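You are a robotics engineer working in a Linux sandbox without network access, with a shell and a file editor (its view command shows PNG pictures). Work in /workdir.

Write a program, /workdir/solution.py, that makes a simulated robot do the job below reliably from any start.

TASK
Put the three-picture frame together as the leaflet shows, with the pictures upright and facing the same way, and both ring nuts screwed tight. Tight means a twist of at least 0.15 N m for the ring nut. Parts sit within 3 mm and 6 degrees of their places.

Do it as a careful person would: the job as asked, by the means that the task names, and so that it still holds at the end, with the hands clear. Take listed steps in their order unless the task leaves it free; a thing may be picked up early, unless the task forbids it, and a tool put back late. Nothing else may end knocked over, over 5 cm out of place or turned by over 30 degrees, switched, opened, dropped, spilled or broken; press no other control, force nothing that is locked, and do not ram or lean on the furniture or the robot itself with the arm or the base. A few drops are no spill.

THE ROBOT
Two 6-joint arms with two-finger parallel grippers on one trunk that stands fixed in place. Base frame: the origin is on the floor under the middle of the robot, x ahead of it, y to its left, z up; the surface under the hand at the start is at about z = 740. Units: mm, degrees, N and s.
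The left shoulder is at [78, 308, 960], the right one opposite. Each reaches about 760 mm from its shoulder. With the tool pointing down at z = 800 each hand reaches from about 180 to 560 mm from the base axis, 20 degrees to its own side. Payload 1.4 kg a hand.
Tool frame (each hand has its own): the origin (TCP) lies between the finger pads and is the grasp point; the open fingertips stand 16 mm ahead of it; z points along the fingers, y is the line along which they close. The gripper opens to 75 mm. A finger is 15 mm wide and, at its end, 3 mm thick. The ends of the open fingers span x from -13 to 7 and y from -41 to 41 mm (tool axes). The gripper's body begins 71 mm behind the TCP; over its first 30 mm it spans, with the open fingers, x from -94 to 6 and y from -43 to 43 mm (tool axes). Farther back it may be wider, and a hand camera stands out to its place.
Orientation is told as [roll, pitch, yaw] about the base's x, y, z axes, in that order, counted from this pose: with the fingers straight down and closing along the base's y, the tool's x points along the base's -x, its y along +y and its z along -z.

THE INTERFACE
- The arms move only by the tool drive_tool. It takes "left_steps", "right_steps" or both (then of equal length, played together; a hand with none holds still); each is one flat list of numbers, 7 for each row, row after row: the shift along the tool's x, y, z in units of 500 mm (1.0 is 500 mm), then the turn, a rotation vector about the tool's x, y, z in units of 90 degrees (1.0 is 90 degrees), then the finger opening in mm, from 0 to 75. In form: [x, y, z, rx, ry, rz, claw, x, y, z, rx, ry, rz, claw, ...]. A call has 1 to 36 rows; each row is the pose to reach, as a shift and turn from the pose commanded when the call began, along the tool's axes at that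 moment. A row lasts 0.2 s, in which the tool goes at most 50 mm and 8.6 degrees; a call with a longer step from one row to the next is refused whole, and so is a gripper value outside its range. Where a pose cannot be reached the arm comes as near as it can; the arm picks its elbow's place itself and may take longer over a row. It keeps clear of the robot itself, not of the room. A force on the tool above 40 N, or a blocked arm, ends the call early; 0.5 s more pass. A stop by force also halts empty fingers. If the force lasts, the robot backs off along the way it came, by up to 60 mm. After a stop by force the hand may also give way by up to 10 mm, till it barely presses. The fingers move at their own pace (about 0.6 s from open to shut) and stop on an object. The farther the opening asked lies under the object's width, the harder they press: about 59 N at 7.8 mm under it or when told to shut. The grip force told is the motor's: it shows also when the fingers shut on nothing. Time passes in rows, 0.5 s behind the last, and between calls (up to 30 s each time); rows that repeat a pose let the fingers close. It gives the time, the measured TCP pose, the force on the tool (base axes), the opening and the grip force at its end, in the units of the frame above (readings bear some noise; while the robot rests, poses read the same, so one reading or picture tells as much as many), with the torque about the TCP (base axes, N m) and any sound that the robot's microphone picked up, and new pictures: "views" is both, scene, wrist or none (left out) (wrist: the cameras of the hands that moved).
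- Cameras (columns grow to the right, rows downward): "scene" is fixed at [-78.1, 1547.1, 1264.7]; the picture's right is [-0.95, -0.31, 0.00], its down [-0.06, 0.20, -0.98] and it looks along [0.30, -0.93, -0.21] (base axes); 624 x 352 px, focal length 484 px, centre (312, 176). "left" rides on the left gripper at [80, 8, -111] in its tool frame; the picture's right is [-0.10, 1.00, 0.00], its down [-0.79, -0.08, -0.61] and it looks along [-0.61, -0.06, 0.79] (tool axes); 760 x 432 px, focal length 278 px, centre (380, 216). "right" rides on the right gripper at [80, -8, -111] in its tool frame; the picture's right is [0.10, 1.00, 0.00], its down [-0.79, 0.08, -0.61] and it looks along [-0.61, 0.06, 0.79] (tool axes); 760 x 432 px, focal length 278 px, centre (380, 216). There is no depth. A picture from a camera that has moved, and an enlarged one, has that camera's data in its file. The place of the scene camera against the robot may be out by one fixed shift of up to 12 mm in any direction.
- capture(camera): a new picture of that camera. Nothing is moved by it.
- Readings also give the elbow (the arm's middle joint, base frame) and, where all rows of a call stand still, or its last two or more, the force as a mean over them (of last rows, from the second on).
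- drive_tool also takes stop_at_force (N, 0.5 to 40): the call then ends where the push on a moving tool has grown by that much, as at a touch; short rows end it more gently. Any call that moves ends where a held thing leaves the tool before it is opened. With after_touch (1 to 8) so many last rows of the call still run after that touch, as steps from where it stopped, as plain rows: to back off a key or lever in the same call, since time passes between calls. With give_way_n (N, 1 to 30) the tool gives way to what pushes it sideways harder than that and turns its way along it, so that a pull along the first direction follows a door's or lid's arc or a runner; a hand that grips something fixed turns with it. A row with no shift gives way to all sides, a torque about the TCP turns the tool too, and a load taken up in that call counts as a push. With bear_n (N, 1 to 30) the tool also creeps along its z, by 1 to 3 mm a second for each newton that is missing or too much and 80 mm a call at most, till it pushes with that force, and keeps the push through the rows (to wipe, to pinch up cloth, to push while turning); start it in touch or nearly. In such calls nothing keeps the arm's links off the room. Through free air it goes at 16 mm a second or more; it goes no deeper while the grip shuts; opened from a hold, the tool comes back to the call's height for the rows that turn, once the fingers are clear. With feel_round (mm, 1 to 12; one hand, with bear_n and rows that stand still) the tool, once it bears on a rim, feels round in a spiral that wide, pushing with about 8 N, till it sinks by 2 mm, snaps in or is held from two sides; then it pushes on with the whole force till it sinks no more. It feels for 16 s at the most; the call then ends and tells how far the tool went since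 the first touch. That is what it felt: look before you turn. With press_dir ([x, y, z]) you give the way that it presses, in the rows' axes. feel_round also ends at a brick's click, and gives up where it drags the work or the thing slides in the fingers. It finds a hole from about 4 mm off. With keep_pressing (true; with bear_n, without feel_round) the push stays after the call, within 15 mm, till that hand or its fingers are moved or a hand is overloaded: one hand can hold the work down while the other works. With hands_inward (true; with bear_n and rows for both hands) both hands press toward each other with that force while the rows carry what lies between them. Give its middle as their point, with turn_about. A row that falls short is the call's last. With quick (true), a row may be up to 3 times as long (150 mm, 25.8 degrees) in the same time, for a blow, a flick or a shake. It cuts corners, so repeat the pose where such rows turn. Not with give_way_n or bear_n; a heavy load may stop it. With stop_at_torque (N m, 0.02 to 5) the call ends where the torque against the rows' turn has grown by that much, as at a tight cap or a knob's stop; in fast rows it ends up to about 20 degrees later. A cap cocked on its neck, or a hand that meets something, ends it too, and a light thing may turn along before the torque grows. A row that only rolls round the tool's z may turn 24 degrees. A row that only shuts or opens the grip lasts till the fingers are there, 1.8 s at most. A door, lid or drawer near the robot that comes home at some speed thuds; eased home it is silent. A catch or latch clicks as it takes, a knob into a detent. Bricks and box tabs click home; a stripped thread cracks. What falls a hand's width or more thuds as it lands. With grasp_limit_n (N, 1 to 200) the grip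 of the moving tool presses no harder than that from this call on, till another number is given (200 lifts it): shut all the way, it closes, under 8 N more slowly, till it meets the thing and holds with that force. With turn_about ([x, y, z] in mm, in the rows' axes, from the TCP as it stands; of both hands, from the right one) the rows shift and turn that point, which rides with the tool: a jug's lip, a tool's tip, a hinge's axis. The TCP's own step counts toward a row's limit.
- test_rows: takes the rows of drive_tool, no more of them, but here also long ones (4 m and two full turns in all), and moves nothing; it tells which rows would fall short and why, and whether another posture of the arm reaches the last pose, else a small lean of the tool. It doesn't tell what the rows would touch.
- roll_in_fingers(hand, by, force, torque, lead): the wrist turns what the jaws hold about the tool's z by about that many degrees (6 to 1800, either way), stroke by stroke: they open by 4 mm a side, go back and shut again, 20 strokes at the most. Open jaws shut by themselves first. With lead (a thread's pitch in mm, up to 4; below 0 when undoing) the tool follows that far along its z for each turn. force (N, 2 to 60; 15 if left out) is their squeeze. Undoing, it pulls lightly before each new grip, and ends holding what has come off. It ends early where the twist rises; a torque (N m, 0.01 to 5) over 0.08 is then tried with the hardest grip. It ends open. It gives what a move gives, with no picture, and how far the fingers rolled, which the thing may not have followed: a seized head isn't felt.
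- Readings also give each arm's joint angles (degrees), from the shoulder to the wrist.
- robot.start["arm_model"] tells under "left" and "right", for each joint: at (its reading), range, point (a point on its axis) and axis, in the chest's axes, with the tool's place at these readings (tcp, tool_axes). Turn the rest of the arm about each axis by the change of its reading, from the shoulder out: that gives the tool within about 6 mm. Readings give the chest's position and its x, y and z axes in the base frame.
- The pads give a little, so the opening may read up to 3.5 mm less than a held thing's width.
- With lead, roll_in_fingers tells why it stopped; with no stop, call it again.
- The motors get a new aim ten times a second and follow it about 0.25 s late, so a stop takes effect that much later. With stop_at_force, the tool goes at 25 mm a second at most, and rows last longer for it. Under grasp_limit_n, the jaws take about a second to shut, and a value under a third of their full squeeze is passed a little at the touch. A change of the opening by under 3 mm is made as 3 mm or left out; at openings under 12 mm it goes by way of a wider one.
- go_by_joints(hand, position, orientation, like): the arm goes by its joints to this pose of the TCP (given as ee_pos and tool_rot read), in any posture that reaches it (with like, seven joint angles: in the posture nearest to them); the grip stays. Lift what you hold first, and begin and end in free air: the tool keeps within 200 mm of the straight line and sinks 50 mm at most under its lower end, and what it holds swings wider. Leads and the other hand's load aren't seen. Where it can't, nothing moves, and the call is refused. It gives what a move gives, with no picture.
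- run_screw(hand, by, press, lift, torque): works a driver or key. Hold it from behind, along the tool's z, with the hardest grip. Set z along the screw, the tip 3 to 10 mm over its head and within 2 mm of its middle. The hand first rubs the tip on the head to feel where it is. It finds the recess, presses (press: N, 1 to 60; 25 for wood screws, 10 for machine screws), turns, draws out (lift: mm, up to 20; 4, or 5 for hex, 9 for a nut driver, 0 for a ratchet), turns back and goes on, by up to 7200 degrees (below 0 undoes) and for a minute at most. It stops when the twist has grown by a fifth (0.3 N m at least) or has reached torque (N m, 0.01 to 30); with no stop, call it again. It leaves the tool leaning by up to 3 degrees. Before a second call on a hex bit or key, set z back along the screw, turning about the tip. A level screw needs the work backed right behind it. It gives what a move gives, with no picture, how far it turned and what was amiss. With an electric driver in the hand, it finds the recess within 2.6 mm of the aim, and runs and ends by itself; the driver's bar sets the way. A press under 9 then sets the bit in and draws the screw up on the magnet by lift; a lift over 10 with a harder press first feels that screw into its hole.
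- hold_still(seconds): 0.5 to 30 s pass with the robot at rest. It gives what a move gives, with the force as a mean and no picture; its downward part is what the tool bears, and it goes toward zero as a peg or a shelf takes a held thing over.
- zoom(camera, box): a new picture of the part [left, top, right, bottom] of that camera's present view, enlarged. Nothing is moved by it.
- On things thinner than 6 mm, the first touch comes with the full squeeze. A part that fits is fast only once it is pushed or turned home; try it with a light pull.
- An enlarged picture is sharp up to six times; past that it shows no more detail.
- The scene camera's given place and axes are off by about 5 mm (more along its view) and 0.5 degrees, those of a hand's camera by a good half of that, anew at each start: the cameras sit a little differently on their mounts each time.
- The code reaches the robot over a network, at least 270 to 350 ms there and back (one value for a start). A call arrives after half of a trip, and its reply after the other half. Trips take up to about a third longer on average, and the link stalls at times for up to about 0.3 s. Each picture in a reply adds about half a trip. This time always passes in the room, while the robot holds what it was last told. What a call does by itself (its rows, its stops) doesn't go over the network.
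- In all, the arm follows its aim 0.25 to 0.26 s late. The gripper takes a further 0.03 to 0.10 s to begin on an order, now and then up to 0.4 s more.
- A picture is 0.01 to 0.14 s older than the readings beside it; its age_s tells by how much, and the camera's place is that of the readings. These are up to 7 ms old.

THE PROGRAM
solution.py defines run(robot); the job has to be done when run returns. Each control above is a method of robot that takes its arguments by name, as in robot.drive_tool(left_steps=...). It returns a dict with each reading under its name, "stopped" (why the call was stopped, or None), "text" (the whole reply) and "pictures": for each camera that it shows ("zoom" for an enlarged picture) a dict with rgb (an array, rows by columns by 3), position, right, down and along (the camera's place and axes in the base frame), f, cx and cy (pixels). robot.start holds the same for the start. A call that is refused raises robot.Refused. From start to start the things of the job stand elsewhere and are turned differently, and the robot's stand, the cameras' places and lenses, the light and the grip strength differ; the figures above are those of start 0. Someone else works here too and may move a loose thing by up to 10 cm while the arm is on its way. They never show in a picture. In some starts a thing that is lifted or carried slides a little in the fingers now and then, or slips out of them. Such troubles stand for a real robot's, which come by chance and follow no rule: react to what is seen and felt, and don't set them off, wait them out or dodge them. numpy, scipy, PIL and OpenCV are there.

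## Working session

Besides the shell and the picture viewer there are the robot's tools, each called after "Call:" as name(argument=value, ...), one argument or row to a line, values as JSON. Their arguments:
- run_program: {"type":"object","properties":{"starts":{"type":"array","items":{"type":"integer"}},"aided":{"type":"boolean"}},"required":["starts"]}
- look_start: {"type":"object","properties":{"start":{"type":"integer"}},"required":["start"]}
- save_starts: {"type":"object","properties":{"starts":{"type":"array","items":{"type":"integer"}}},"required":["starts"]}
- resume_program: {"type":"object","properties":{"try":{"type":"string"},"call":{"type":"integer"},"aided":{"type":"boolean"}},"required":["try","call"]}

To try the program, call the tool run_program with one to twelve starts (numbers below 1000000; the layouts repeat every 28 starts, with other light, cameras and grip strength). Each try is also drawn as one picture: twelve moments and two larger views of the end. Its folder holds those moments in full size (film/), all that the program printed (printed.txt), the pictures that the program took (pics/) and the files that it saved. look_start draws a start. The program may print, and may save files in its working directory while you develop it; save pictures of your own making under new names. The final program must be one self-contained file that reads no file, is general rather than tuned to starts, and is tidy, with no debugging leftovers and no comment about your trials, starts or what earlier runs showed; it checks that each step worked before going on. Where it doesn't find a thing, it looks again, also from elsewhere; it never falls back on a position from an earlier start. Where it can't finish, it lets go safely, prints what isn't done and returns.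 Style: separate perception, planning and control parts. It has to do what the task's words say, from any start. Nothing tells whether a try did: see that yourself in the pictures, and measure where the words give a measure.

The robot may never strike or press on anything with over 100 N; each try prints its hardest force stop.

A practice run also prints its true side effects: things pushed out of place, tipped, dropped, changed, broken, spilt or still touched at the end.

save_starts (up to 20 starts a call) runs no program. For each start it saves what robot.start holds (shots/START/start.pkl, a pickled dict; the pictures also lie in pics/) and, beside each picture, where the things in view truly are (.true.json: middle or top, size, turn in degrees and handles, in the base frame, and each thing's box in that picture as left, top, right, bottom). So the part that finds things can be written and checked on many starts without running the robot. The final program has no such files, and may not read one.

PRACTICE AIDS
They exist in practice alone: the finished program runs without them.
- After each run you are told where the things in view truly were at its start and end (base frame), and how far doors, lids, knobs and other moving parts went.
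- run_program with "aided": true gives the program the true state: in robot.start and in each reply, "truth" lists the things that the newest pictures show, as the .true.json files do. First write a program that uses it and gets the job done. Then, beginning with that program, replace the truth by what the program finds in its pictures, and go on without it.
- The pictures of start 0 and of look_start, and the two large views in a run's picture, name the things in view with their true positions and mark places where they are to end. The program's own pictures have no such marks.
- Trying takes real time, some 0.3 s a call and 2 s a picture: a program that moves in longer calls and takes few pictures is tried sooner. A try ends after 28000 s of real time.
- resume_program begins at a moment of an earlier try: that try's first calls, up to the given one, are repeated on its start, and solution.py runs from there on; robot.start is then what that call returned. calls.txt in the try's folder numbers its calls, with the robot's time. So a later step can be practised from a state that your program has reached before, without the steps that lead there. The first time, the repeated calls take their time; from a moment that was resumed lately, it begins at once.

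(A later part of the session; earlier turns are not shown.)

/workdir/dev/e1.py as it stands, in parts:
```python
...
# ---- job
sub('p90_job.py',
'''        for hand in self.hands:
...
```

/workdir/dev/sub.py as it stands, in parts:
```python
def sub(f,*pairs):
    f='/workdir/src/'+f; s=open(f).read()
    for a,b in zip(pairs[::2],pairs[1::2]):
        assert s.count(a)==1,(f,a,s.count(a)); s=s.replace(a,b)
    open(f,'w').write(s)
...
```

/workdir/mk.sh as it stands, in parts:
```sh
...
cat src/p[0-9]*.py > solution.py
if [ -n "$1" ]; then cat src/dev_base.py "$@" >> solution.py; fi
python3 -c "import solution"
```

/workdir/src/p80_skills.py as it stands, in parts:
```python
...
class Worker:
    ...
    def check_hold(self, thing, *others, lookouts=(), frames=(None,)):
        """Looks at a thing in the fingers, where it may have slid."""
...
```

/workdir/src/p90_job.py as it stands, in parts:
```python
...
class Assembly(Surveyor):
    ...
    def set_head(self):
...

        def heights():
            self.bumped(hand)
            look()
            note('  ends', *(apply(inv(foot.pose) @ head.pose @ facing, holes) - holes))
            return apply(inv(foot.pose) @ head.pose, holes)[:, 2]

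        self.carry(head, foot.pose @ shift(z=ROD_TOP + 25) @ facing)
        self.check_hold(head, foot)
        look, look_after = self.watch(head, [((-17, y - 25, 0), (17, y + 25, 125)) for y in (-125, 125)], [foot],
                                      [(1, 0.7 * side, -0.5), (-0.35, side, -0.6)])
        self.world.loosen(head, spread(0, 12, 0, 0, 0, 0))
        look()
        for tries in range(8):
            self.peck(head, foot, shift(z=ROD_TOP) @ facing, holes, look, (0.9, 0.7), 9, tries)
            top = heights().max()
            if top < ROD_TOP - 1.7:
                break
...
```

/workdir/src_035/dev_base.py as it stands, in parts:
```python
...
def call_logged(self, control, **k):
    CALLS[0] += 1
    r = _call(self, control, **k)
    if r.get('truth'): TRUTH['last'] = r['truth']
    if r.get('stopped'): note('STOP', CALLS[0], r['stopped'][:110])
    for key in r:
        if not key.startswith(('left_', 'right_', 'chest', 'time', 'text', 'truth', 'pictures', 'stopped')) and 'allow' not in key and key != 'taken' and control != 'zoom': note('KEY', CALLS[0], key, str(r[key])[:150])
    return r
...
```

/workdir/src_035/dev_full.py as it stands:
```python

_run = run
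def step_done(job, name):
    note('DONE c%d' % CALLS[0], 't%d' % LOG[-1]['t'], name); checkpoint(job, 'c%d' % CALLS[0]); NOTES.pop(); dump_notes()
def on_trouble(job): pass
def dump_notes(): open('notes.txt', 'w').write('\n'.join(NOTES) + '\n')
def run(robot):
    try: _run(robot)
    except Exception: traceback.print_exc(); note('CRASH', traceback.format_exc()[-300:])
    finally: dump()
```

```bash
cd /workdir; grep -n 'DONE\|TROUBLE' runs/036_start1/notes.txt | head -20; n=$(grep -n 'TROUBLE' runs/036_start1/notes.txt | head -1 | cut -d: -f1); sed -n "$((n-14)),$((n+3))p" runs/036_start1/notes.txt | cut -c1-170; for s in 1 3 12 14 15 16 18 19; do W=150 ./nt 036_start$s | grep '==\|picture 3\|CRASH\|STOP\|KEY'; done
```

```text
60:DONE c50 t98 finding the parts
103:DONE c94 t178 post 1
146:DONE c139 t264 post 2
189:DONE c184 t347 post 3
232:DONE c228 t421 post 4
326:DONE c269 t491 picture 1
426:DONE c313 t567 picture 2
500:DONE c350 t627 picture 3
511:TROUBLE c363 the head rail is not seen where it should be
517:TROUBLE c368 the head rail is not seen where it should be
571:TROUBLE c407 the head rail is not seen where it should be
577:TROUBLE c412 the head rail is not seen where it should be
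631:TROUBLE c451 the head rail is not seen where it should be
  v328 r post z3.7 sup 0.92 32  [-0.44 -0.23 -0.55 0.18 -0.30 0.21] sd [0.40 0.30 0.60 2.50 2.50 1.00] 0.2s
  v329 r picture z3.7 sup 0.95 34  [0.47 -0.01 1.31 0.04 -1.18 -0.25] sd [0.70 0.60 3.00 0.30 0.50 0.70] 0.1s
CARD -81.10 [0.60 -0.00 0.87 0.04 -0.82 -0.24] [-0.03 0.14] [-0.22 0.37]
DONE c350 t627 picture 3
move head rail 0.17 right lean 30 34.00 [475.97 -80.19 846.88] True
  v330 r head rail z1.0 sup 0.89 33  [-0.01 -0.27 0.49 -0.05 -0.01 0.08] sd [1.00 1.40 1.10 0.40 0.50 0.30] 0.1s
  v331 r head rail z1.0 sup 0.95 34  [-0.32 0.16 -0.59 -0.12 0.01 -0.10] sd [0.50 1.40 0.80 0.30 0.50 0.20] 0.1s
  near [-2.15 -0.13 -0.34 -0.07 -0.29 -0.28]
take head rail right miss [-0.02 -0.70 0.16 -0.18 -0.21 -0.05] width 33.40
  v332 r head rail z1.0 sup 0.92 28  [0.18 0.30 0.04 0.19 -0.04 -0.20] sd [0.30 1.20 1.10 1.60 0.40 0.40] 0.1s
  v333 r foot rail z1.0 sup 0.00 0 LOST [0.00 0.00 0.00 0.00 0.00 0.00] sd [1.10 1.10 1.00 0.30 0.30 0.20] 0.0s
  v334 r head rail z1.0 sup 0.99 28  [0.03 0.16 -0.03 0.01 0.00 0.00] sd [0.20 1.10 0.50 0.60 0.40 0.20] 0.1s
  v335 r foot rail z1.0 sup 0.00 0 LOST [0.00 0.00 0.00 0.00 0.00 0.00] sd [1.10 1.10 1.00 0.30 0.30 0.20] 0.0s
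  v336 r head rail z1.0 sup 0.99 28  [-0.00 0.73 0.03 -0.03 0.08 -0.00] sd [0.50 4.90 4.10 8.00 1.10 1.00] 0.1s
TROUBLE c363 the head rail is not seen where it should be
  v337 r head rail z1.0 sup 0.99 28  [-0.02 0.59 0.03 -0.03 0.09 -0.00] sd [0.30 4.00 0.60 0.60 1.10 0.20] 0.1s
  v338 r foot rail z1.0 sup 0.00 0 LOST [0.00 0.00 0.00 0.00 0.00 0.00] sd [1.40 1.40 1.20 0.30 0.30 0.30] 0.0s
  v339 r head rail z1.0 sup 0.99 28  [-0.02 0.72 0.05 -0.03 0.09 -0.00] sd [0.30 3.90 0.50 0.60 1.10 0.20] 0.0s
== 036_start1
DONE c350 t627 picture 3
== 036_start3
DONE c360 t622 picture 3
== 036_start12
DONE c362 t633 picture 3
== 036_start14
DONE c320 t564 picture 3
== 036_start15
KEY 1 head pan, tilt [7.3, 60.4]
KEY 2 head pan, tilt [7.3, 60.4]
KEY 3 head pan, tilt [7.3, 60.4]
KEY 4 head pan, tilt [7.3, 60.4]
KEY 6 head pan, tilt [7.3, 60.4]
KEY 8 head pan, tilt [7.3, 60.4]
KEY 9 head pan, tilt [7.3, 60.4]
KEY 11 head pan, tilt [7.3, 60.4]
KEY 13 head pan, tilt [7.3, 60.4]
KEY 20 head pan, tilt [7.3, 60.4]
KEY 25 head pan, tilt [7.3, 60.4]
KEY 27 head pan, tilt [7.3, 60.4]
KEY 28 head pan, tilt [7.3, 60.4]
KEY 33 head pan, tilt [7.3, 60.4]
KEY 37 head pan, tilt [7.3, 60.4]
KEY 39 head pan, tilt [7.3, 60.4]
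KEY 40 head pan, tilt [7.3, 60.4]
KEY 42 head pan, tilt [7.3, 60.4]
KEY 45 head pan, tilt [7.3, 60.4]
KEY 46 head pan, tilt [7.3, 60.4]
KEY 48 head pan, tilt [7.3, 60.4]
KEY 50 head pan, tilt [7.3, 60.4]
KEY 51 head pan, tilt [7.3, 60.4]
KEY 53 head pan, tilt [7.3, 60.4]
KEY 55 head pan, tilt [7.3, 60.4]
KEY 56 head pan, tilt [7.3, 60.4]
KEY 57 head pan, tilt [7.3, 60.4]
KEY 59 head pan, tilt [7.3, 60.4]
KEY 61 head pan, tilt [7.3, 60.4]
KEY 62 head pan, tilt [7.3, 60.4]
KEY 63 head pan, tilt [7.3, 60.4]
KEY 65 head pan, tilt [7.3, 60.4]
KEY 66 head pan, tilt [7.3, 60.4]
KEY 69 head pan, tilt [7.3, 60.4]
KEY 72 head pan, tilt [7.3, 60.4]
KEY 75 head pan, tilt [7.3, 60.4]
KEY 76 head pan, tilt [7.3, 60.4]
KEY 77 head pan, tilt [7.3, 60.4]
KEY 78 head pan, tilt [7.3, 60.4]
KEY 81 head pan, tilt [7.3, 60.4]
KEY 82 head pan, tilt [7.3, 60.4]
KEY 84 head pan, tilt [7.3, 60.4]
KEY 85 head pan, tilt [7.3, 60.4]
KEY 86 head pan, tilt [7.3, 60.4]
KEY 88 head pan, tilt [7.3, 60.4]
KEY 90 head pan, tilt [7.3, 60.4]
KEY 91 head pan, tilt [7.3, 60.4]
KEY 92 head pan, tilt [7.3, 60.4]
KEY 94 head pan, tilt [7.3, 60.4]
KEY 96 head pan, tilt [7.3, 60.4]
KEY 97 head pan, tilt [7.3, 60.4]
KEY 98 head pan, tilt [7.3, 60.4]
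KEY 100 head pan, tilt [7.3, 60.4]
KEY 101 head pan, tilt [7.3, 60.4]
KEY 102 head pan, tilt [7.3, 60.4]
KEY 104 head pan, tilt [7.3, 60.4]
KEY 106 head pan, tilt [7.3, 60.4]
KEY 107 head pan, tilt [7.3, 60.4]
KEY 108 head pan, tilt [7.3, 60.4]
KEY 110 head pan, tilt [7.3, 60.4]
KEY 111 head pan, tilt [7.3, 60.4]
KEY 114 head pan, tilt [7.3, 60.4]
KEY 117 head pan, tilt [7.3, 60.4]
KEY 120 head pan, tilt [7.3, 60.4]
KEY 121 head pan, tilt [7.3, 60.4]
KEY 122 head pan, tilt [7.3, 60.4]
KEY 123 head pan, tilt [7.3, 60.4]
KEY 126 head pan, tilt [7.3, 60.4]
KEY 127 head pan, tilt [7.3, 60.4]
KEY 129 head pan, tilt [7.3, 60.4]
KEY 130 head pan, tilt [7.3, 60.4]
KEY 131 head pan, tilt [7.3, 60.4]
KEY 133 head pan, tilt [7.3, 60.4]
KEY 135 head pan, tilt [7.3, 60.4]
KEY 136 head pan, tilt [7.3, 60.4]
KEY 137 head pan, tilt [7.3, 60.4]
KEY 139 head pan, tilt [7.3, 60.4]
KEY 140 head pan, tilt [7.3, 60.4]
KEY 143 head pan, tilt [7.3, 60.4]
KEY 146 head pan, tilt [7.3, 60.4]
KEY 149 head pan, tilt [7.3, 60.4]
KEY 150 head pan, tilt [7.3, 60.4]
KEY 151 head pan, tilt [7.3, 60.4]
KEY 152 head pan, tilt [7.3, 60.4]
KEY 153 head pan, tilt [7.3, 60.4]
KEY 156 head pan, tilt [7.3, 60.4]
KEY 157 head pan, tilt [7.3, 60.4]
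KEY 159 head pan, tilt [7.3, 60.4]
KEY 160 head pan, tilt [7.3, 60.4]
KEY 161 head pan, tilt [7.3, 60.4]
KEY 163 head pan, tilt [7.3, 60.4]
KEY 165 head pan, tilt [7.3, 60.4]
KEY 166 head pan, tilt [7.3, 60.4]
KEY 167 head pan, tilt [7.3, 60.4]
KEY 169 head pan, tilt [7.3, 60.4]
KEY 170 head pan, tilt [7.3, 60.4]
KEY 171 head pan, tilt [7.3, 60.4]
KEY 174 head pan, tilt [7.3, 60.4]
KEY 177 head pan, tilt [7.3, 60.4]
KEY 180 head pan, tilt [7.3, 60.4]
KEY 181 head pan, tilt [7.3, 60.4]
KEY 182 head pan, tilt [7.3, 60.4]
KEY 183 head pan, tilt [7.3, 60.4]
KEY 184 head pan, tilt [7.3, 60.4]
KEY 187 head pan, tilt [7.3, 60.4]
KEY 188 head pan, tilt [7.3, 60.4]
KEY 190 head pan, tilt [7.3, 60.4]
KEY 191 head pan, tilt [7.3, 60.4]
KEY 192 head pan, tilt [7.3, 60.4]
KEY 194 head pan, tilt [7.3, 60.4]
KEY 196 head pan, tilt [7.3, 60.4]
KEY 197 head pan, tilt [7.3, 60.4]
KEY 198 head pan, tilt [7.3, 60.4]
KEY 200 head pan, tilt [7.3, 60.4]
KEY 201 head pan, tilt [7.3, 60.4]
KEY 206 head pan, tilt [7.3, 60.4]
KEY 209 head pan, tilt [7.3, 60.4]
KEY 210 head pan, tilt [7.3, 60.4]
KEY 211 head pan, tilt [7.3, 60.4]
KEY 212 head pan, tilt [7.3, 60.4]
KEY 215 head pan, tilt [7.3, 60.4]
KEY 216 head pan, tilt [7.3, 60.4]
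KEY 217 head pan, tilt [7.3, 60.4]
KEY 218 head pan, tilt [7.3, 60.4]
KEY 219 head pan, tilt [7.3, 60.4]
KEY 222 head pan, tilt [7.3, 60.4]
KEY 225 head pan, tilt [7.3, 60.4]
KEY 228 head pan, tilt [7.3, 60.4]
KEY 229 head pan, tilt [7.3, 60.4]
KEY 230 head pan, tilt [7.3, 60.4]
KEY 232 head pan, tilt [7.3, 60.4]
KEY 233 head pan, tilt [7.3, 60.4]
KEY 234 head pan, tilt [7.3, 60.4]
KEY 236 head pan, tilt [7.3, 60.4]
KEY 238 head pan, tilt [7.3, 60.4]
KEY 239 head pan, tilt [7.3, 60.4]
KEY 240 head pan, tilt [7.3, 60.4]
KEY 242 head pan, tilt [7.3, 60.4]
KEY 243 head pan, tilt [7.3, 60.4]
KEY 248 head pan, tilt [7.3, 60.4]
KEY 251 head pan, tilt [7.3, 60.4]
KEY 252 head pan, tilt [7.3, 60.4]
KEY 253 head pan, tilt [7.3, 60.4]
KEY 256 head pan, tilt [7.3, 60.4]
KEY 259 head pan, tilt [7.3, 60.4]
KEY 260 head pan, tilt [7.3, 60.4]
KEY 261 head pan, tilt [7.3, 60.4]
KEY 262 head pan, tilt [7.3, 60.4]
KEY 263 head pan, tilt [7.3, 60.4]
KEY 266 head pan, tilt [7.3, 60.4]
KEY 267 head pan, tilt [7.3, 60.4]
KEY 268 head pan, tilt [7.3, 60.4]
KEY 271 head pan, tilt [7.3, 60.4]
KEY 274 head pan, tilt [7.3, 60.4]
KEY 277 head pan, tilt [7.3, 60.4]
KEY 280 head pan, tilt [7.3, 60.4]
KEY 283 head pan, tilt [7.3, 60.4]
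KEY 284 head pan, tilt [7.3, 60.4]
KEY 285 head pan, tilt [7.3, 60.4]
KEY 288 head pan, tilt [7.3, 60.4]
KEY 289 head pan, tilt [7.3, 60.4]
KEY 290 head pan, tilt [7.3, 60.4]
KEY 291 head pan, tilt [7.3, 60.4]
KEY 294 head pan, tilt [7.3, 60.4]
KEY 297 head pan, tilt [7.3, 60.4]
KEY 302 head pan, tilt [7.3, 60.4]
KEY 303 head pan, tilt [7.3, 60.4]
KEY 304 head pan, tilt [7.3, 60.4]
KEY 306 head pan, tilt [7.3, 60.4]
KEY 307 head pan, tilt [7.3, 60.4]
KEY 308 head pan, tilt [7.3, 60.4]
KEY 310 head pan, tilt [7.3, 60.4]
KEY 312 head pan, tilt [7.3, 60.4]
KEY 313 head pan, tilt [7.3, 60.4]
KEY 314 head pan, tilt [7.3, 60.4]
KEY 316 head pan, tilt [7.3, 60.4]
KEY 317 head pan, tilt [7.3, 60.4]
KEY 322 head pan, tilt [7.3, 60.4]
KEY 325 head pan, tilt [7.3, 60.4]
KEY 326 head pan, tilt [7.3, 60.4]
KEY 327 head pan, tilt [7.3, 60.4]
KEY 328 head pan, tilt [7.3, 60.4]
KEY 331 head pan, tilt [7.3, 60.4]
KEY 334 head pan, tilt [7.3, 60.4]
KEY 337 head pan, tilt [7.3, 60.4]
KEY 340 head pan, tilt [7.3, 60.4]
KEY 341 head pan, tilt [7.3, 60.4]
KEY 342 head pan, tilt [7.3, 60.4]
DONE c343 t572 picture 3
KEY 344 head pan, tilt [7.3, 60.4]
KEY 345 head pan, tilt [7.3, 60.4]
KEY 346 head pan, tilt [7.3, 60.4]
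KEY 348 head pan, tilt [7.3, 60.4]
KEY 350 head pan, tilt [7.3, 60.4]
KEY 351 head pan, tilt [7.3, 60.4]
KEY 352 head pan, tilt [7.3, 60.4]
KEY 354 head pan, tilt [7.3, 60.4]
KEY 357 head pan, tilt [7.3, 60.4]
KEY 359 head pan, tilt [7.3, 60.4]
KEY 362 head pan, tilt [7.3, 60.4]
KEY 363 head pan, tilt [7.3, 60.4]
KEY 365 head pan, tilt [7.3, 60.4]
KEY 366 head pan, tilt [7.3, 60.4]
KEY 367 head pan, tilt [7.3, 60.4]
KEY 368 head pan, tilt [7.3, 60.4]
KEY 369 head pan, tilt [7.3, 60.4]
KEY 375 head pan, tilt [7.3, 60.4]
KEY 378 head pan, tilt [7.3, 60.4]
KEY 380 head pan, tilt [7.3, 60.4]
KEY 381 head pan, tilt [7.3, 60.4]
KEY 383 head pan, tilt [7.3, 60.4]
KEY 386 head pan, tilt [7.3, 60.4]
KEY 388 head pan, tilt [7.3, 60.4]
KEY 389 head pan, tilt [7.3, 60.4]
KEY 390 head pan, tilt [7.3, 60.4]
KEY 392 head pan, tilt [7.3, 60.4]
KEY 394 head pan, tilt [7.3, 60.4]
KEY 395 head pan, tilt [7.3, 60.4]
KEY 396 head pan, tilt [7.3, 60.4]
KEY 398 head pan, tilt [7.3, 60.4]
KEY 401 head pan, tilt [7.3, 60.4]
KEY 403 head pan, tilt [7.3, 60.4]
KEY 406 head pan, tilt [7.3, 60.4]
KEY 407 head pan, tilt [7.3, 60.4]
KEY 409 head pan, tilt [7.3, 60.4]
KEY 410 head pan, tilt [7.3, 60.4]
KEY 411 head pan, tilt [7.3, 60.4]
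KEY 412 head pan, tilt [7.3, 60.4]
KEY 413 head pan, tilt [7.3, 60.4]
KEY 420 head pan, tilt [7.3, 60.4]
KEY 423 head pan, tilt [7.3, 60.4]
KEY 425 head pan, tilt [7.3, 60.4]
KEY 426 head pan, tilt [7.3, 60.4]
KEY 428 head pan, tilt [7.3, 60.4]
KEY 430 head pan, tilt [7.3, 60.4]
KEY 432 head pan, tilt [7.3, 60.4]
KEY 433 head pan, tilt [7.3, 60.4]
KEY 434 head pan, tilt [7.3, 60.4]
KEY 436 head pan, tilt [7.3, 60.4]
KEY 438 head pan, tilt [7.3, 60.4]
KEY 439 head pan, tilt [7.3, 60.4]
KEY 440 head pan, tilt [7.3, 60.4]
KEY 442 head pan, tilt [7.3, 60.4]
KEY 445 head pan, tilt [7.3, 60.4]
KEY 447 head pan, tilt [7.3, 60.4]
KEY 448 head pan, tilt [7.3, 60.4]
KEY 449 head pan, tilt [7.3, 60.4]
KEY 450 head pan, tilt [7.3, 60.4]
== 036_start16
DONE c368 t666 picture 3
== 036_start18
DONE c381 t677 picture 3
== 036_start19
DONE c337 t572 picture 3
```

```bash
cd /workdir && python3 - <<'E'
import sys; sys.path.insert(0,'dev')
from sub import *
sub('p90_job.py', "self.check_hold(head, foot)\n", "self.check_hold(head)\n")
sub('dev_base.py', "'text', 'truth',", "'text', 'head pan', 'truth',")
E
./mk.sh src/dev_truth.py src/dev_full.py; for s in 1 3 12 14 15 16 18 19; do echo $s $(grep -c PECK runs/036_start$s/notes.txt) $(grep -c 'ROUTE' runs/036_start$s/notes.txt) $(grep 'move picture' runs/036_start$s/notes.txt | cut -c14-45 | tr '\n' '|'); done
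```

```text
1 7 0 0.17 right lean 25 70.00 [474.19|0.15 right lean 35 70.00 [474.64|0.11 right lean 25 70.00 [475.46|
3 7 0 0.51 right lean 10 70.00 [413.48|0.14 right lean 25 70.00 [414.17|0.11 right lean 20 70.00 [414.61|
12 7 0 0.12 right lean 25 70.00 [515.82|0.15 right lean 35 70.00 [515.81|0.14 right lean 35 70.00 [512.65|
14 8 1 1.54 right lean 30 70.00 [460.06|1.26 right lean 50 70.00 [459.80|0.12 right lean 25 70.00 [459.83|
15 8 1 2.32 right lean 15 70.00 [413.14|1.40 right lean 40 70.00 [414.28|0.11 right lean 20 70.00 [414.03|
16 7 1 0.11 right lean 20 70.00 [468.03|0.12 right lean 25 70.00 [469.79|0.12 right lean 25 70.00 [467.87|
18 8 0 0.17 right lean 20 70.00 [469.87|0.15 right lean 35 70.00 [470.11|0.11 right lean 20 70.00 [470.51|
19 9 1 1.55 left lean 50 5.00 [409.89 6|2.93 right lean 40 5.00 [411.59 |0.12 right lean 25 70.00 [409.42|
```

Call:
run_program(
  starts=[29,31,40,42,43,44,46,47],
  aided=true,
)

```text
start 29: the program ran to its end; ended at 1724 s after 884 calls; force stops 0; side effects: none; picture: runs/037_start29/film.png
truly, at the start (base frame, mm): grooved post middle [360.0, 314.0, 788.0], turned -94.0 degrees; grooved post middle [354.0, 224.0, 788.0], turned -94.0 degrees; grooved post middle [430.0, 310.0, 788.0], turned -94.0 degrees; grooved post middle [424.0, 220.0, 788.0], turned -94.0 degrees; small flower picture middle [445.0, -453.0, 780.0], turned -85.0 degrees; small elephant picture middle [346.0, -462.0, 780.0], turned -85.0 degrees; small fish picture middle [545.0, -445.0, 780.0], turned -85.0 degrees; head rail middle [437.0, -356.0, 753.0], turned 5.0 degrees; ring nut middle [551.0, 104.0, 746.0], turned 113.0 degrees; ring nut middle [606.0, 214.0, 753.0], turned 155.0 degrees; foot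 rail middle [465.0, -80.0, 815.0], turned -90.0 degrees; frame holder middle [465.0, -80.0, 753.0], turned -90.0 degrees; frame post tray middle [457.0, 258.0, 748.0], turned -94.0 degrees; small picture tray middle [442.0, -418.0, 749.0], turned -85.0 degrees
truly, at the end (base frame, mm): grooved post middle [466.0, 41.0, 810.0], turned -90.0 degrees; grooved post middle [465.0, -120.0, 810.0], turned 90.0 degrees; grooved post middle [465.0, -40.0, 810.0], turned -90.0 degrees; grooved post middle [465.0, -201.0, 810.0], turned 90.0 degrees; small flower picture middle [466.0, 0.0, 812.0], turned -90.0 degrees; small elephant picture middle [465.0, -80.0, 812.0], turned -90.0 degrees; small fish picture middle [465.0, -161.0, 812.0], turned -90.0 degrees; head rail middle [465.0, -80.0, 856.0], turned 90.0 degrees; ring nut middle [465.0, -221.0, 882.0], turned -57.0 degrees; ring nut middle [465.0, 61.0, 882.0], turned 18.0 degrees; small picture tray middle [442.0, -418.0, 749.0], turned -85.0 degrees; frame post tray middle [457.0, 258.0, 748.0], turned -94.0 degrees
The frame is put together.

start 31: the program ran to its end; ended at 1907 s after 977 calls; force stops 0; side effects: none; picture: runs/037_start31/film.png
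truly, at the start (base frame, mm): grooved post middle [286.0, 301.0, 788.0], turned -75.0 degrees; grooved post middle [310.0, 214.0, 788.0], turned -75.0 degrees; grooved post middle [354.0, 319.0, 788.0], turned -75.0 degrees; grooved post middle [377.0, 232.0, 788.0], turned -75.0 degrees; small flower picture middle [378.0, -449.0, 780.0], turned -92.0 degrees; small elephant picture middle [278.0, -445.0, 780.0], turned -92.0 degrees; small fish picture middle [478.0, -452.0, 780.0], turned -92.0 degrees; head rail middle [381.0, -351.0, 753.0], turned -2.0 degrees; ring nut middle [554.0, 254.0, 754.0], turned 110.0 degrees; ring nut middle [528.0, 298.0, 751.0], turned -66.0 degrees; foot rail middle [415.0, -80.0, 815.0], turned -90.0 degrees; frame holder middle [415.0, -80.0, 753.0], turned -90.0 degrees; frame post tray middle [396.0, 278.0, 748.0], turned -75.0 degrees; small picture tray middle [379.0, -413.0, 749.0], turned -92.0 degrees
truly, at the end (base frame, mm): grooved post middle [415.0, 42.0, 810.0], turned -90.0 degrees; grooved post middle [415.0, -120.0, 810.0], turned 90.0 degrees; grooved post middle [415.0, -39.0, 810.0], turned -90.0 degrees; grooved post middle [415.0, -201.0, 810.0], turned 90.0 degrees; small flower picture middle [416.0, 1.0, 812.0], turned -90.0 degrees; small elephant picture middle [415.0, -79.0, 812.0], turned -90.0 degrees; small fish picture middle [415.0, -160.0, 812.0], turned -90.0 degrees; head rail middle [415.0, -79.0, 856.0], turned 90.0 degrees; ring nut middle [415.0, -220.0, 882.0], turned -61.0 degrees; ring nut middle [416.0, 62.0, 882.0], turned 42.0 degrees; small picture tray middle [379.0, -413.0, 749.0], turned -92.0 degrees; frame post tray middle [396.0, 278.0, 748.0], turned -75.0 degrees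; foot rail middle [415.0, -79.0, 815.0], turned -90.0 degrees
Trouble: the ring nut is not where it was.
The frame is put together.

start 40: the program ran to its end; ended at 1880 s after 961 calls; force stops 0; side effects: none; picture: runs/037_start40/film.png
truly, at the start (base frame, mm): grooved post middle [392.0, 292.0, 788.0], turned -93.0 degrees; grooved post middle [387.0, 202.0, 788.0], turned -93.0 degrees; grooved post middle [461.0, 289.0, 788.0], turned -93.0 degrees; grooved post middle [457.0, 199.0, 788.0], turned -93.0 degrees; small flower picture middle [493.0, -476.0, 780.0], turned -90.0 degrees; small elephant picture middle [393.0, -476.0, 780.0], turned -90.0 degrees; small fish picture middle [593.0, -476.0, 780.0], turned -90.0 degrees; head rail middle [493.0, -378.0, 753.0], turned 0.0 degrees; ring nut middle [622.0, 204.0, 751.0], turned 82.0 degrees; ring nut middle [637.0, 62.0, 746.0], turned 117.0 degrees; foot rail middle [515.0, -130.0, 815.0], turned -90.0 degrees; frame holder middle [515.0, -130.0, 753.0], turned -90.0 degrees; frame post tray middle [489.0, 237.0, 748.0], turned -93.0 degrees; small picture tray middle [493.0, -440.0, 749.0], turned -90.0 degrees
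truly, at the end (base frame, mm): grooved post middle [516.0, -8.0, 810.0], turned -90.0 degrees; grooved post middle [515.0, -170.0, 810.0], turned -90.0 degrees; grooved post middle [515.0, -89.0, 810.0], turned -90.0 degrees; grooved post middle [515.0, -250.0, 810.0], turned -90.0 degrees; small flower picture middle [515.0, -48.0, 812.0], turned -90.0 degrees; small elephant picture middle [515.0, -129.0, 812.0], turned -91.0 degrees; small fish picture middle [515.0, -210.0, 812.0], turned -90.0 degrees; head rail middle [515.0, -130.0, 856.0], turned 90.0 degrees; ring nut middle [515.0, -270.0, 882.0], turned 44.0 degrees; ring nut middle [516.0, 12.0, 882.0], turned 31.0 degrees; small picture tray middle [493.0, -440.0, 749.0], turned -90.0 degrees; frame post tray middle [489.0, 237.0, 748.0], turned -93.0 degrees
Trouble: the ring nut is not in the fingers.
The frame is put together.

start 42: the program ran to its end; ended at 1854 s after 941 calls; force stops 0; side effects: none; picture: runs/037_start42/film.png
truly, at the start (base frame, mm): grooved post middle [346.0, 418.0, 788.0], turned -94.0 degrees; grooved post middle [339.0, 329.0, 788.0], turned -94.0 degrees; grooved post middle [416.0, 413.0, 788.0], turned -94.0 degrees; grooved post middle [409.0, 324.0, 788.0], turned -94.0 degrees; small flower picture middle [448.0, -342.0, 780.0], turned -86.0 degrees; small elephant picture middle [348.0, -350.0, 780.0], turned -86.0 degrees; small fish picture middle [548.0, -334.0, 780.0], turned -86.0 degrees; head rail middle [440.0, -244.0, 753.0], turned 4.0 degrees; ring nut middle [514.0, 356.0, 751.0], turned 161.0 degrees; ring nut middle [633.0, 201.0, 746.0], turned 7.0 degrees; foot rail middle [465.0, 20.0, 815.0], turned -90.0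 degrees; frame post tray middle [442.0, 361.0, 748.0], turned -94.0 degrees; frame holder middle [465.0, 20.0, 753.0], turned -90.0 degrees; small picture tray middle [445.0, -306.0, 749.0], turned -86.0 degrees
truly, at the end (base frame, mm): grooved post middle [465.0, 60.0, 810.0], turned -90.0 degrees; grooved post middle [465.0, 141.0, 810.0], turned 90.0 degrees; grooved post middle [465.0, -20.0, 810.0], turned -90.0 degrees; grooved post middle [465.0, -101.0, 810.0], turned 89.0 degrees; small flower picture middle [466.0, 101.0, 812.0], turned -90.0 degrees; small elephant picture middle [465.0, 20.0, 812.0], turned -90.0 degrees; small fish picture middle [465.0, -60.0, 812.0], turned -90.0 degrees; head rail middle [465.0, 20.0, 856.0], turned 90.0 degrees; ring nut middle [464.0, -121.0, 882.0], turned 118.0 degrees; ring nut middle [465.0, 161.0, 882.0], turned -64.0 degrees; frame post tray middle [442.0, 361.0, 748.0], turned -94.0 degrees; small picture tray middle [445.0, -306.0, 749.0], turned -86.0 degrees
Trouble: the picture cannot be brought over its place.
Trouble: the fingers do not get around the ring nut.
The frame is put together.

start 43: the program ran to its end; ended at 1897 s after 952 calls; force stops 0; side effects: none; picture: runs/037_start43/film.png
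truly, at the start (base frame, mm): grooved post middle [308.0, 389.0, 788.0], turned -92.0 degrees; grooved post middle [305.0, 299.0, 788.0], turned -92.0 degrees; grooved post middle [377.0, 387.0, 788.0], turned -92.0 degrees; grooved post middle [375.0, 297.0, 788.0], turned -92.0 degrees; small flower picture middle [405.0, -356.0, 780.0], turned -83.0 degrees; small elephant picture middle [305.0, -369.0, 780.0], turned -83.0 degrees; small fish picture middle [504.0, -344.0, 780.0], turned -83.0 degrees; head rail middle [392.0, -259.0, 753.0], turned 7.0 degrees; ring nut middle [556.0, 331.0, 752.0], turned 172.0 degrees; ring nut middle [522.0, 264.0, 751.0], turned -16.0 degrees; foot rail middle [415.0, 20.0, 815.0], turned -90.0 degrees; frame post tray middle [406.0, 336.0, 748.0], turned -92.0 degrees; frame holder middle [415.0, 20.0, 753.0], turned -90.0 degrees; small picture tray middle [400.0, -321.0, 749.0], turned -83.0 degrees
truly, at the end (base frame, mm): grooved post middle [415.0, 60.0, 810.0], turned -90.0 degrees; grooved post middle [415.0, 141.0, 810.0], turned 90.0 degrees; grooved post middle [415.0, -102.0, 810.0], turned 90.0 degrees; grooved post middle [415.0, -20.0, 810.0], turned -90.0 degrees; small flower picture middle [415.0, 101.0, 812.0], turned -90.0 degrees; small elephant picture middle [415.0, 20.0, 812.0], turned -90.0 degrees; small fish picture middle [415.0, -61.0, 812.0], turned -90.0 degrees; head rail middle [415.0, 20.0, 856.0], turned 90.0 degrees; ring nut middle [416.0, 161.0, 882.0], turned 64.0 degrees; ring nut middle [415.0, -121.0, 882.0], turned 57.0 degrees; small picture tray middle [400.0, -321.0, 749.0], turned -83.0 degrees; frame post tray middle [406.0, 336.0, 748.0], turned -92.0 degrees
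Trouble: the picture cannot be brought over its place.
The frame is put together.

start 44: the program ran to its end; ended at 1751 s after 853 calls; force stops 0; side effects: none; picture: runs/037_start44/film.png
truly, at the start (base frame, mm): grooved post middle [343.0, 262.0, 788.0], turned -98.0 degrees; grooved post middle [330.0, 173.0, 788.0], turned -98.0 degrees; grooved post middle [412.0, 252.0, 788.0], turned -98.0 degrees; grooved post middle [399.0, 163.0, 788.0], turned -98.0 degrees; small flower picture middle [446.0, -507.0, 780.0], turned -85.0 degrees; small elephant picture middle [346.0, -516.0, 780.0], turned -85.0 degrees; small fish picture middle [545.0, -498.0, 780.0], turned -85.0 degrees; head rail middle [437.0, -409.0, 753.0], turned 5.0 degrees; ring nut middle [636.0, 195.0, 746.0], turned 2.0 degrees; ring nut middle [519.0, 127.0, 751.0], turned -53.0 degrees; small picture tray middle [442.0, -471.0, 749.0], turned -85.0 degrees; frame post tray middle [434.0, 198.0, 748.0], turned -98.0 degrees
truly, at the end (base frame, mm): grooved post middle [466.0, -8.0, 810.0], turned -90.0 degrees; grooved post middle [465.0, -170.0, 810.0], turned -90.0 degrees; grooved post middle [466.0, -89.0, 810.0], turned -90.0 degrees; grooved post middle [465.0, -251.0, 810.0], turned -90.0 degrees; small flower picture middle [466.0, -48.0, 812.0], turned -90.0 degrees; small elephant picture middle [465.0, -129.0, 812.0], turned -90.0 degrees; small fish picture middle [465.0, -210.0, 812.0], turned -90.0 degrees; head rail middle [465.0, -130.0, 856.0], turned 90.0 degrees; ring nut middle [466.0, 12.0, 882.0], turned 26.0 degrees; ring nut middle [465.0, -270.0, 882.0], turned -72.0 degrees; small picture tray middle [442.0, -471.0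, 749.0], turned -85.0 degrees; frame post tray middle [434.0, 198.0, 748.0], turned -98.0 degrees; foot rail middle [465.0, -129.0, 815.0], turned -90.0 degrees; frame holder middle [465.0, -130.0, 753.0], turned -90.0 degrees
The frame is put together.

start 46: the program ran to its end; ended at 1647 s after 833 calls; force stops 0; side effects: none; picture: runs/037_start46/film.png
truly, at the start (base frame, mm): grooved post middle [329.0, 283.0, 788.0], turned -94.0 degrees; grooved post middle [323.0, 193.0, 788.0], turned -94.0 degrees; grooved post middle [399.0, 278.0, 788.0], turned -94.0 degrees; grooved post middle [393.0, 188.0, 788.0], turned -94.0 degrees; small flower picture middle [442.0, -442.0, 780.0], turned -87.0 degrees; small elephant picture middle [342.0, -447.0, 780.0], turned -87.0 degrees; small fish picture middle [542.0, -437.0, 780.0], turned -87.0 degrees; head rail middle [437.0, -344.0, 753.0], turned 3.0 degrees; ring nut middle [531.0, 192.0, 751.0], turned -121.0 degrees; ring nut middle [560.0, 275.0, 751.0], turned 39.0 degrees; small picture tray middle [440.0, -406.0, 749.0], turned -87.0 degrees; frame post tray middle [426.0, 226.0, 748.0], turned -94.0 degrees
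truly, at the end (base frame, mm): grooved post middle [465.0, 42.0, 810.0], turned -90.0 degrees; grooved post middle [465.0, -120.0, 810.0], turned 90.0 degrees; grooved post middle [465.0, -39.0, 810.0], turned -90.0 degrees; grooved post middle [465.0, -201.0, 810.0], turned 90.0 degrees; small flower picture middle [465.0, 2.0, 812.0], turned -90.0 degrees; small elephant picture middle [465.0, -79.0, 812.0], turned -90.0 degrees; small fish picture middle [465.0, -160.0, 812.0], turned -90.0 degrees; head rail middle [465.0, -79.0, 856.0], turned 90.0 degrees; ring nut middle [465.0, -220.0, 882.0], turned -32.0 degrees; ring nut middle [465.0, 62.0, 882.0], turned 20.0 degrees; small picture tray middle [440.0, -406.0, 749.0], turned -87.0 degrees; frame post tray middle [425.0, 226.0, 748.0], turned -94.0 degrees
The frame is put together.

start 47: the program ran to its end; ended at 1908 s after 964 calls; force stops 0; side effects: none; picture: runs/037_start47/film.png
truly, at the start (base frame, mm): grooved post middle [299.0, 474.0, 788.0], turned -98.0 degrees; grooved post middle [287.0, 384.0, 788.0], turned -98.0 degrees; grooved post middle [368.0, 464.0, 788.0], turned -98.0 degrees; grooved post middle [356.0, 375.0, 788.0], turned -98.0 degrees; small flower picture middle [397.0, -299.0, 780.0], turned -94.0 degrees; small elephant picture middle [298.0, -292.0, 780.0], turned -94.0 degrees; small fish picture middle [497.0, -305.0, 780.0], turned -94.0 degrees; head rail middle [404.0, -201.0, 753.0], turned -4.0 degrees; ring nut middle [509.0, 368.0, 751.0], turned 108.0 degrees; ring nut middle [474.0, 417.0, 751.0], turned 118.0 degrees; foot rail middle [415.0, 70.0, 815.0], turned -90.0 degrees; frame holder middle [415.0, 70.0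, 753.0], turned -90.0 degrees; frame post tray middle [391.0, 410.0, 748.0], turned -98.0 degrees; small picture tray middle [400.0, -263.0, 749.0], turned -94.0 degrees
truly, at the end (base frame, mm): grooved post middle [415.0, 111.0, 810.0], turned -90.0 degrees; grooved post middle [415.0, 192.0, 810.0], turned 90.0 degrees; grooved post middle [415.0, -51.0, 810.0], turned -90.0 degrees; grooved post middle [415.0, 30.0, 810.0], turned -90.0 degrees; small flower picture middle [415.0, 152.0, 812.0], turned -90.0 degrees; small elephant picture middle [415.0, 71.0, 812.0], turned -90.0 degrees; small fish picture middle [415.0, -10.0, 812.0], turned -90.0 degrees; head rail middle [415.0, 70.0, 856.0], turned 90.0 degrees; ring nut middle [415.0, -71.0, 882.0], turned 78.0 degrees; ring nut middle [416.0, 211.0, 882.0], turned 55.0 degrees; frame post tray middle [391.0, 410.0, 748.0], turned -98.0 degrees; small picture tray middle [400.0, -263.0, 749.0], turned -94.0 degrees; foot rail middle [415.0, 70.0, 815.0], turned -90.0 degrees
Trouble: the ring nut is not in the fingers.
Trouble: the ring nut is not in the fingers.
Trouble: the right arm has no clear way.
The frame is put together.
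```

```bash
cd /workdir; for s in 29 31 40 42 43 44 46 47; do W=150 ./nt 037_start$s | grep '==\|TROUBLE\|CRASH\|STOP\|KEY\|ROUTE\|tightening'; done
```

```text
== 037_start29
DONE c797 t1575 tightening the left ring nut
DONE c883 t1720 tightening the right ring nut
== 037_start31
TROUBLE c483 the ring nut is not where it was
DONE c889 t1756 tightening the left ring nut
DONE c976 t1903 tightening the right ring nut
== 037_start40
ROUTE short 6.68
TROUBLE c598 the ring nut is not in the fingers
DONE c868 t1732 tightening the left ring nut
DONE c960 t1876 tightening the right ring nut
== 037_start42
ROUTE short 5.06
TROUBLE c258 the picture cannot be brought over its place
TROUBLE c464 the fingers do not get around the ring nut
DONE c862 t1718 tightening the left ring nut
DONE c940 t1849 tightening the right ring nut
== 037_start43
ROUTE short 5.29
TROUBLE c254 the picture cannot be brought over its place
DONE c857 t1734 tightening the left ring nut
DONE c951 t1892 tightening the right ring nut
== 037_start44
ROUTE short 0.87
ROUTE short 7.13
DONE c761 t1598 tightening the left ring nut
DONE c852 t1747 tightening the right ring nut
== 037_start46
DONE c732 t1482 tightening the left ring nut
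DONE c832 t1643 tightening the right ring nut
== 037_start47
ROUTE short 4.25
TROUBLE c395 the ring nut is not in the fingers
TROUBLE c594 the ring nut is not in the fingers
ROUTE short 11.84
TROUBLE c689 the right arm has no clear way
DONE c876 t1756 tightening the left ring nut
DONE c963 t1903 tightening the right ring nut
```

View /workdir/runs/037_start47/film.png

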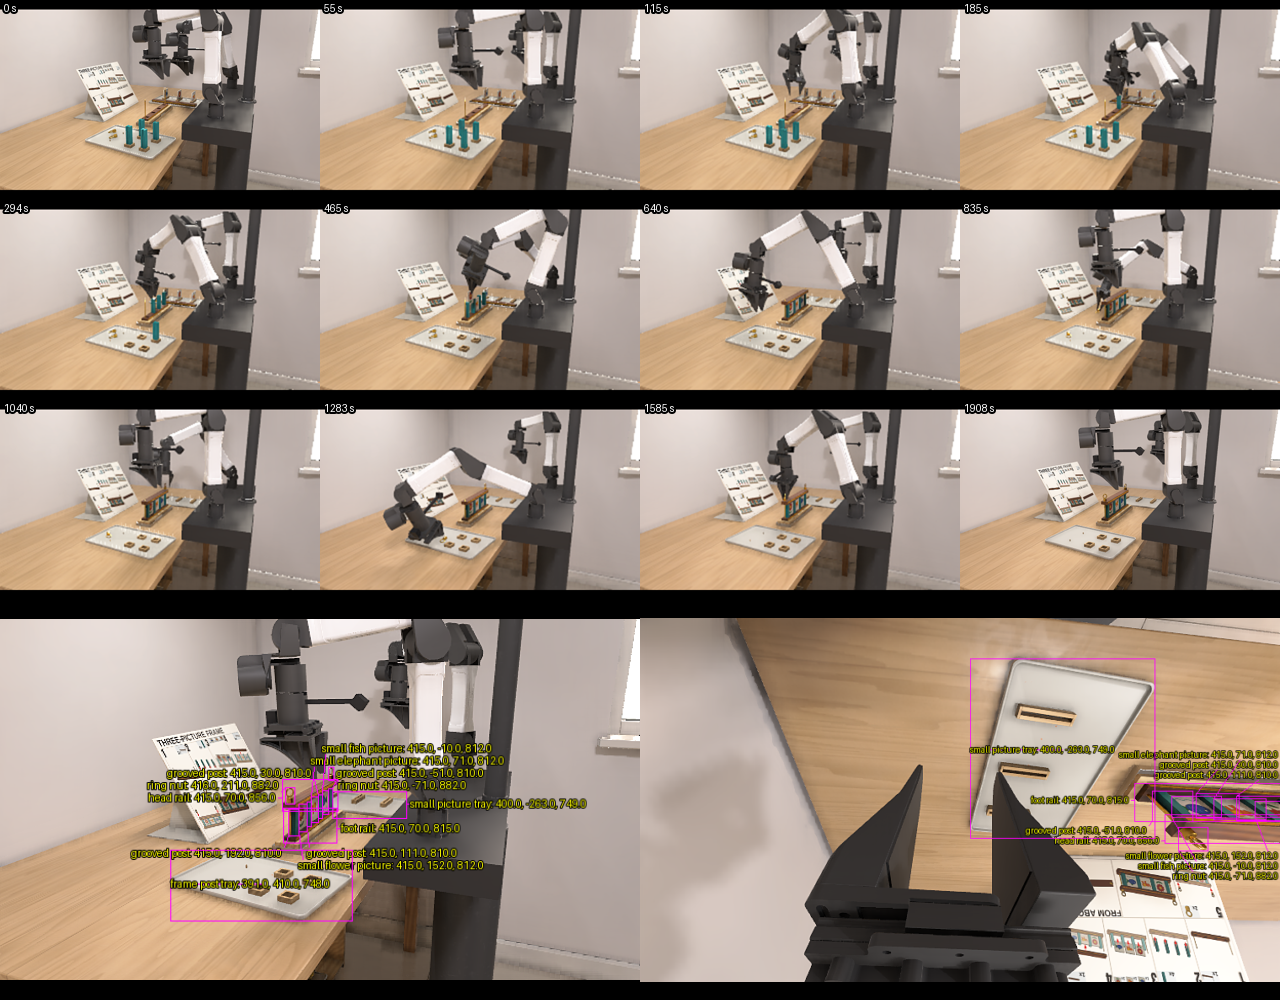

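```bash
cd /workdir && W=170 ./nt 037_start42 | grep -B42 -A22 'TROUBLE c258' | grep -v 'trim' | cut -c1-140
```

```text
  PECK c209 [-1.28 0.87 -1.25]
    corner (np.float64(2.0), np.float64(2.0), np.float64(-3.7501744217594077)) [0.95 1.53 -0.68] [6.45 6.01 -0.31] [1.90 -1.10 1.60]
    corner (np.float64(2.0), np.float64(2.0), -8, 3) [0.58 0.34 -7.90] [3.82 3.25 -0.20] [5.40 -2.70 0.20]
    corner (0, 0, -13, 0) [0.50 0.22 -9.54] [0.22 -0.14 -0.16] [4.60 -2.70 1.40]
  seen [-0.07 -0.51 0.78 0.27 0.01 -0.17]
POST 121.60 [0.03 -0.47 -0.27 0.28 0.05 -0.05] ([466.0, 141.0, 810.0], 90.0, 0)
DONE c217 t377 post 4
move picture 1.55 right lean 30 70.00 [460.96 18.22 809.01] True
  near [2.40 -0.46 0.29 -0.01 0.34 0.04]
take picture right miss [0.04 -0.67 1.08 -0.32 0.18 -0.00] width 69.00
  view [0.71 0.03 -0.70] [58.09 -264.79 -92.40] q [40.72 44.12 52.92 60.76 106.45 38.10]
  mouth [0.22 -40.35 76.01] [-0.13 40.18 75.98]
  level [0.18 0.21 -0.16] [0.12 -0.35 -0.03 -0.12 0.10 0.05]
  aim 0 seen [-0.80 -0.37 -0.31 -0.31] h 6.1 [0.13 0.31 -0.34]
  aim 1      [0.18 0.64 0.05 0.71] h 7.7 [0.17 0.04 0.18]
  aim 2      [-0.18 1.66 -0.44 1.74] h 9.4 [0.22 -0.08 0.30]
  aim 3      [1.00 0.20 0.97 0.26] h 7.8 [0.22 -0.06 0.09]
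  aim 4 seen [-2.00 -2.28 -1.88 -2.15] h 4.2 [-0.40 0.60 0.02]
  aim 5      [-1.09 -0.34 -1.10 -0.24] h 5.7 [-0.11 0.30 0.10]
  aim 6      [-0.45 -0.93 -0.37 -0.83] h 7.5 [-0.01 0.17 0.03]
  aim 7      [0.40 -1.56 0.64 -1.46] h 9.4 [0.13 0.07 -0.09]
  aim 8      [-0.31 0.64 -0.39 0.72] h 12.0 [0.44 -0.34 0.16]
  aim 9 seen [-0.62 -0.91 -0.56 -0.82] h 10.3 [0.28 -0.07 0.04]
  aim 10 seen [-0.88 0.09 -0.90 0.18] h 6.6 [-0.04 0.34 0.10]
  aim 11      [-0.58 0.66 -0.57 0.76] h 8.0 [0.05 0.25 0.08]
  aim 12      [0.67 1.16 0.68 1.24] h 8.7 [0.22 0.01 0.06]
  aim 13      [2.56 1.56 2.70 1.62] h 11.3 [0.54 -0.33 -0.05]
  aim 14 seen [-0.29 -1.37 -0.10 -1.27] h 6.3 [-0.10 0.38 -0.07]
TROUBLE c258 the picture cannot be brought over its place
  view [0.72 0.04 -0.69] [58.99 -265.79 -93.83] q [40.54 43.76 54.53 59.62 106.51 37.66]
  mouth [0.29 -40.36 75.99] [-0.13 40.18 75.98]
  level [-0.07 0.19 0.01] [0.03 -0.14 -0.15 0.06 0.02 -0.05]
  aim 0 seen [-1.76 -1.06 -1.66 -0.93] h 9.4 [-0.07 0.22 0.04]
  aim 1      [-1.32 -1.19 -1.22 -1.06] h 7.7 [-0.21 0.36 0.05]
  aim 2 seen [-0.28 -0.53 -0.18 -0.42] h 7.2 [-0.10 0.22 0.02]
  aim 3      [0.14 -1.15 0.39 -1.03] h 9.7 [0.02 0.12 -0.09]
  aim 4 seen [0.20 1.26 0.07 1.36] h 8.4 [0.04 0.18 0.20]
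  aim 5      [-0.22 -1.56 -0.09 -1.43] h 6.1 [-0.28 0.50 0.00]
  aim 6 seen [0.37 0.25 0.42 0.35] h 7.2 [-0.03 0.32 0.06]
  PECK c284 [-0.67 -0.84 -4.17] [-0.70 -0.85 -5.34]
  grooves [-0.10 5.29 -4.64] [0.20 6.00 -5.80] [0.36 -0.35] [0.18 -0.46]
  grooves [-0.02 5.66 -14.97] [0.17 5.20 -14.80] [-0.18 0.16] [-0.05 0.04]
card in [0.86 0.48 34.99 0.24 0.20 0.34]
CARD 0.00 [0.43 -0.00 -0.09 -0.04 -0.60 0.22] [-0.02 0.46] [-0.02 0.18]
DONE c293 t509 picture 1
```

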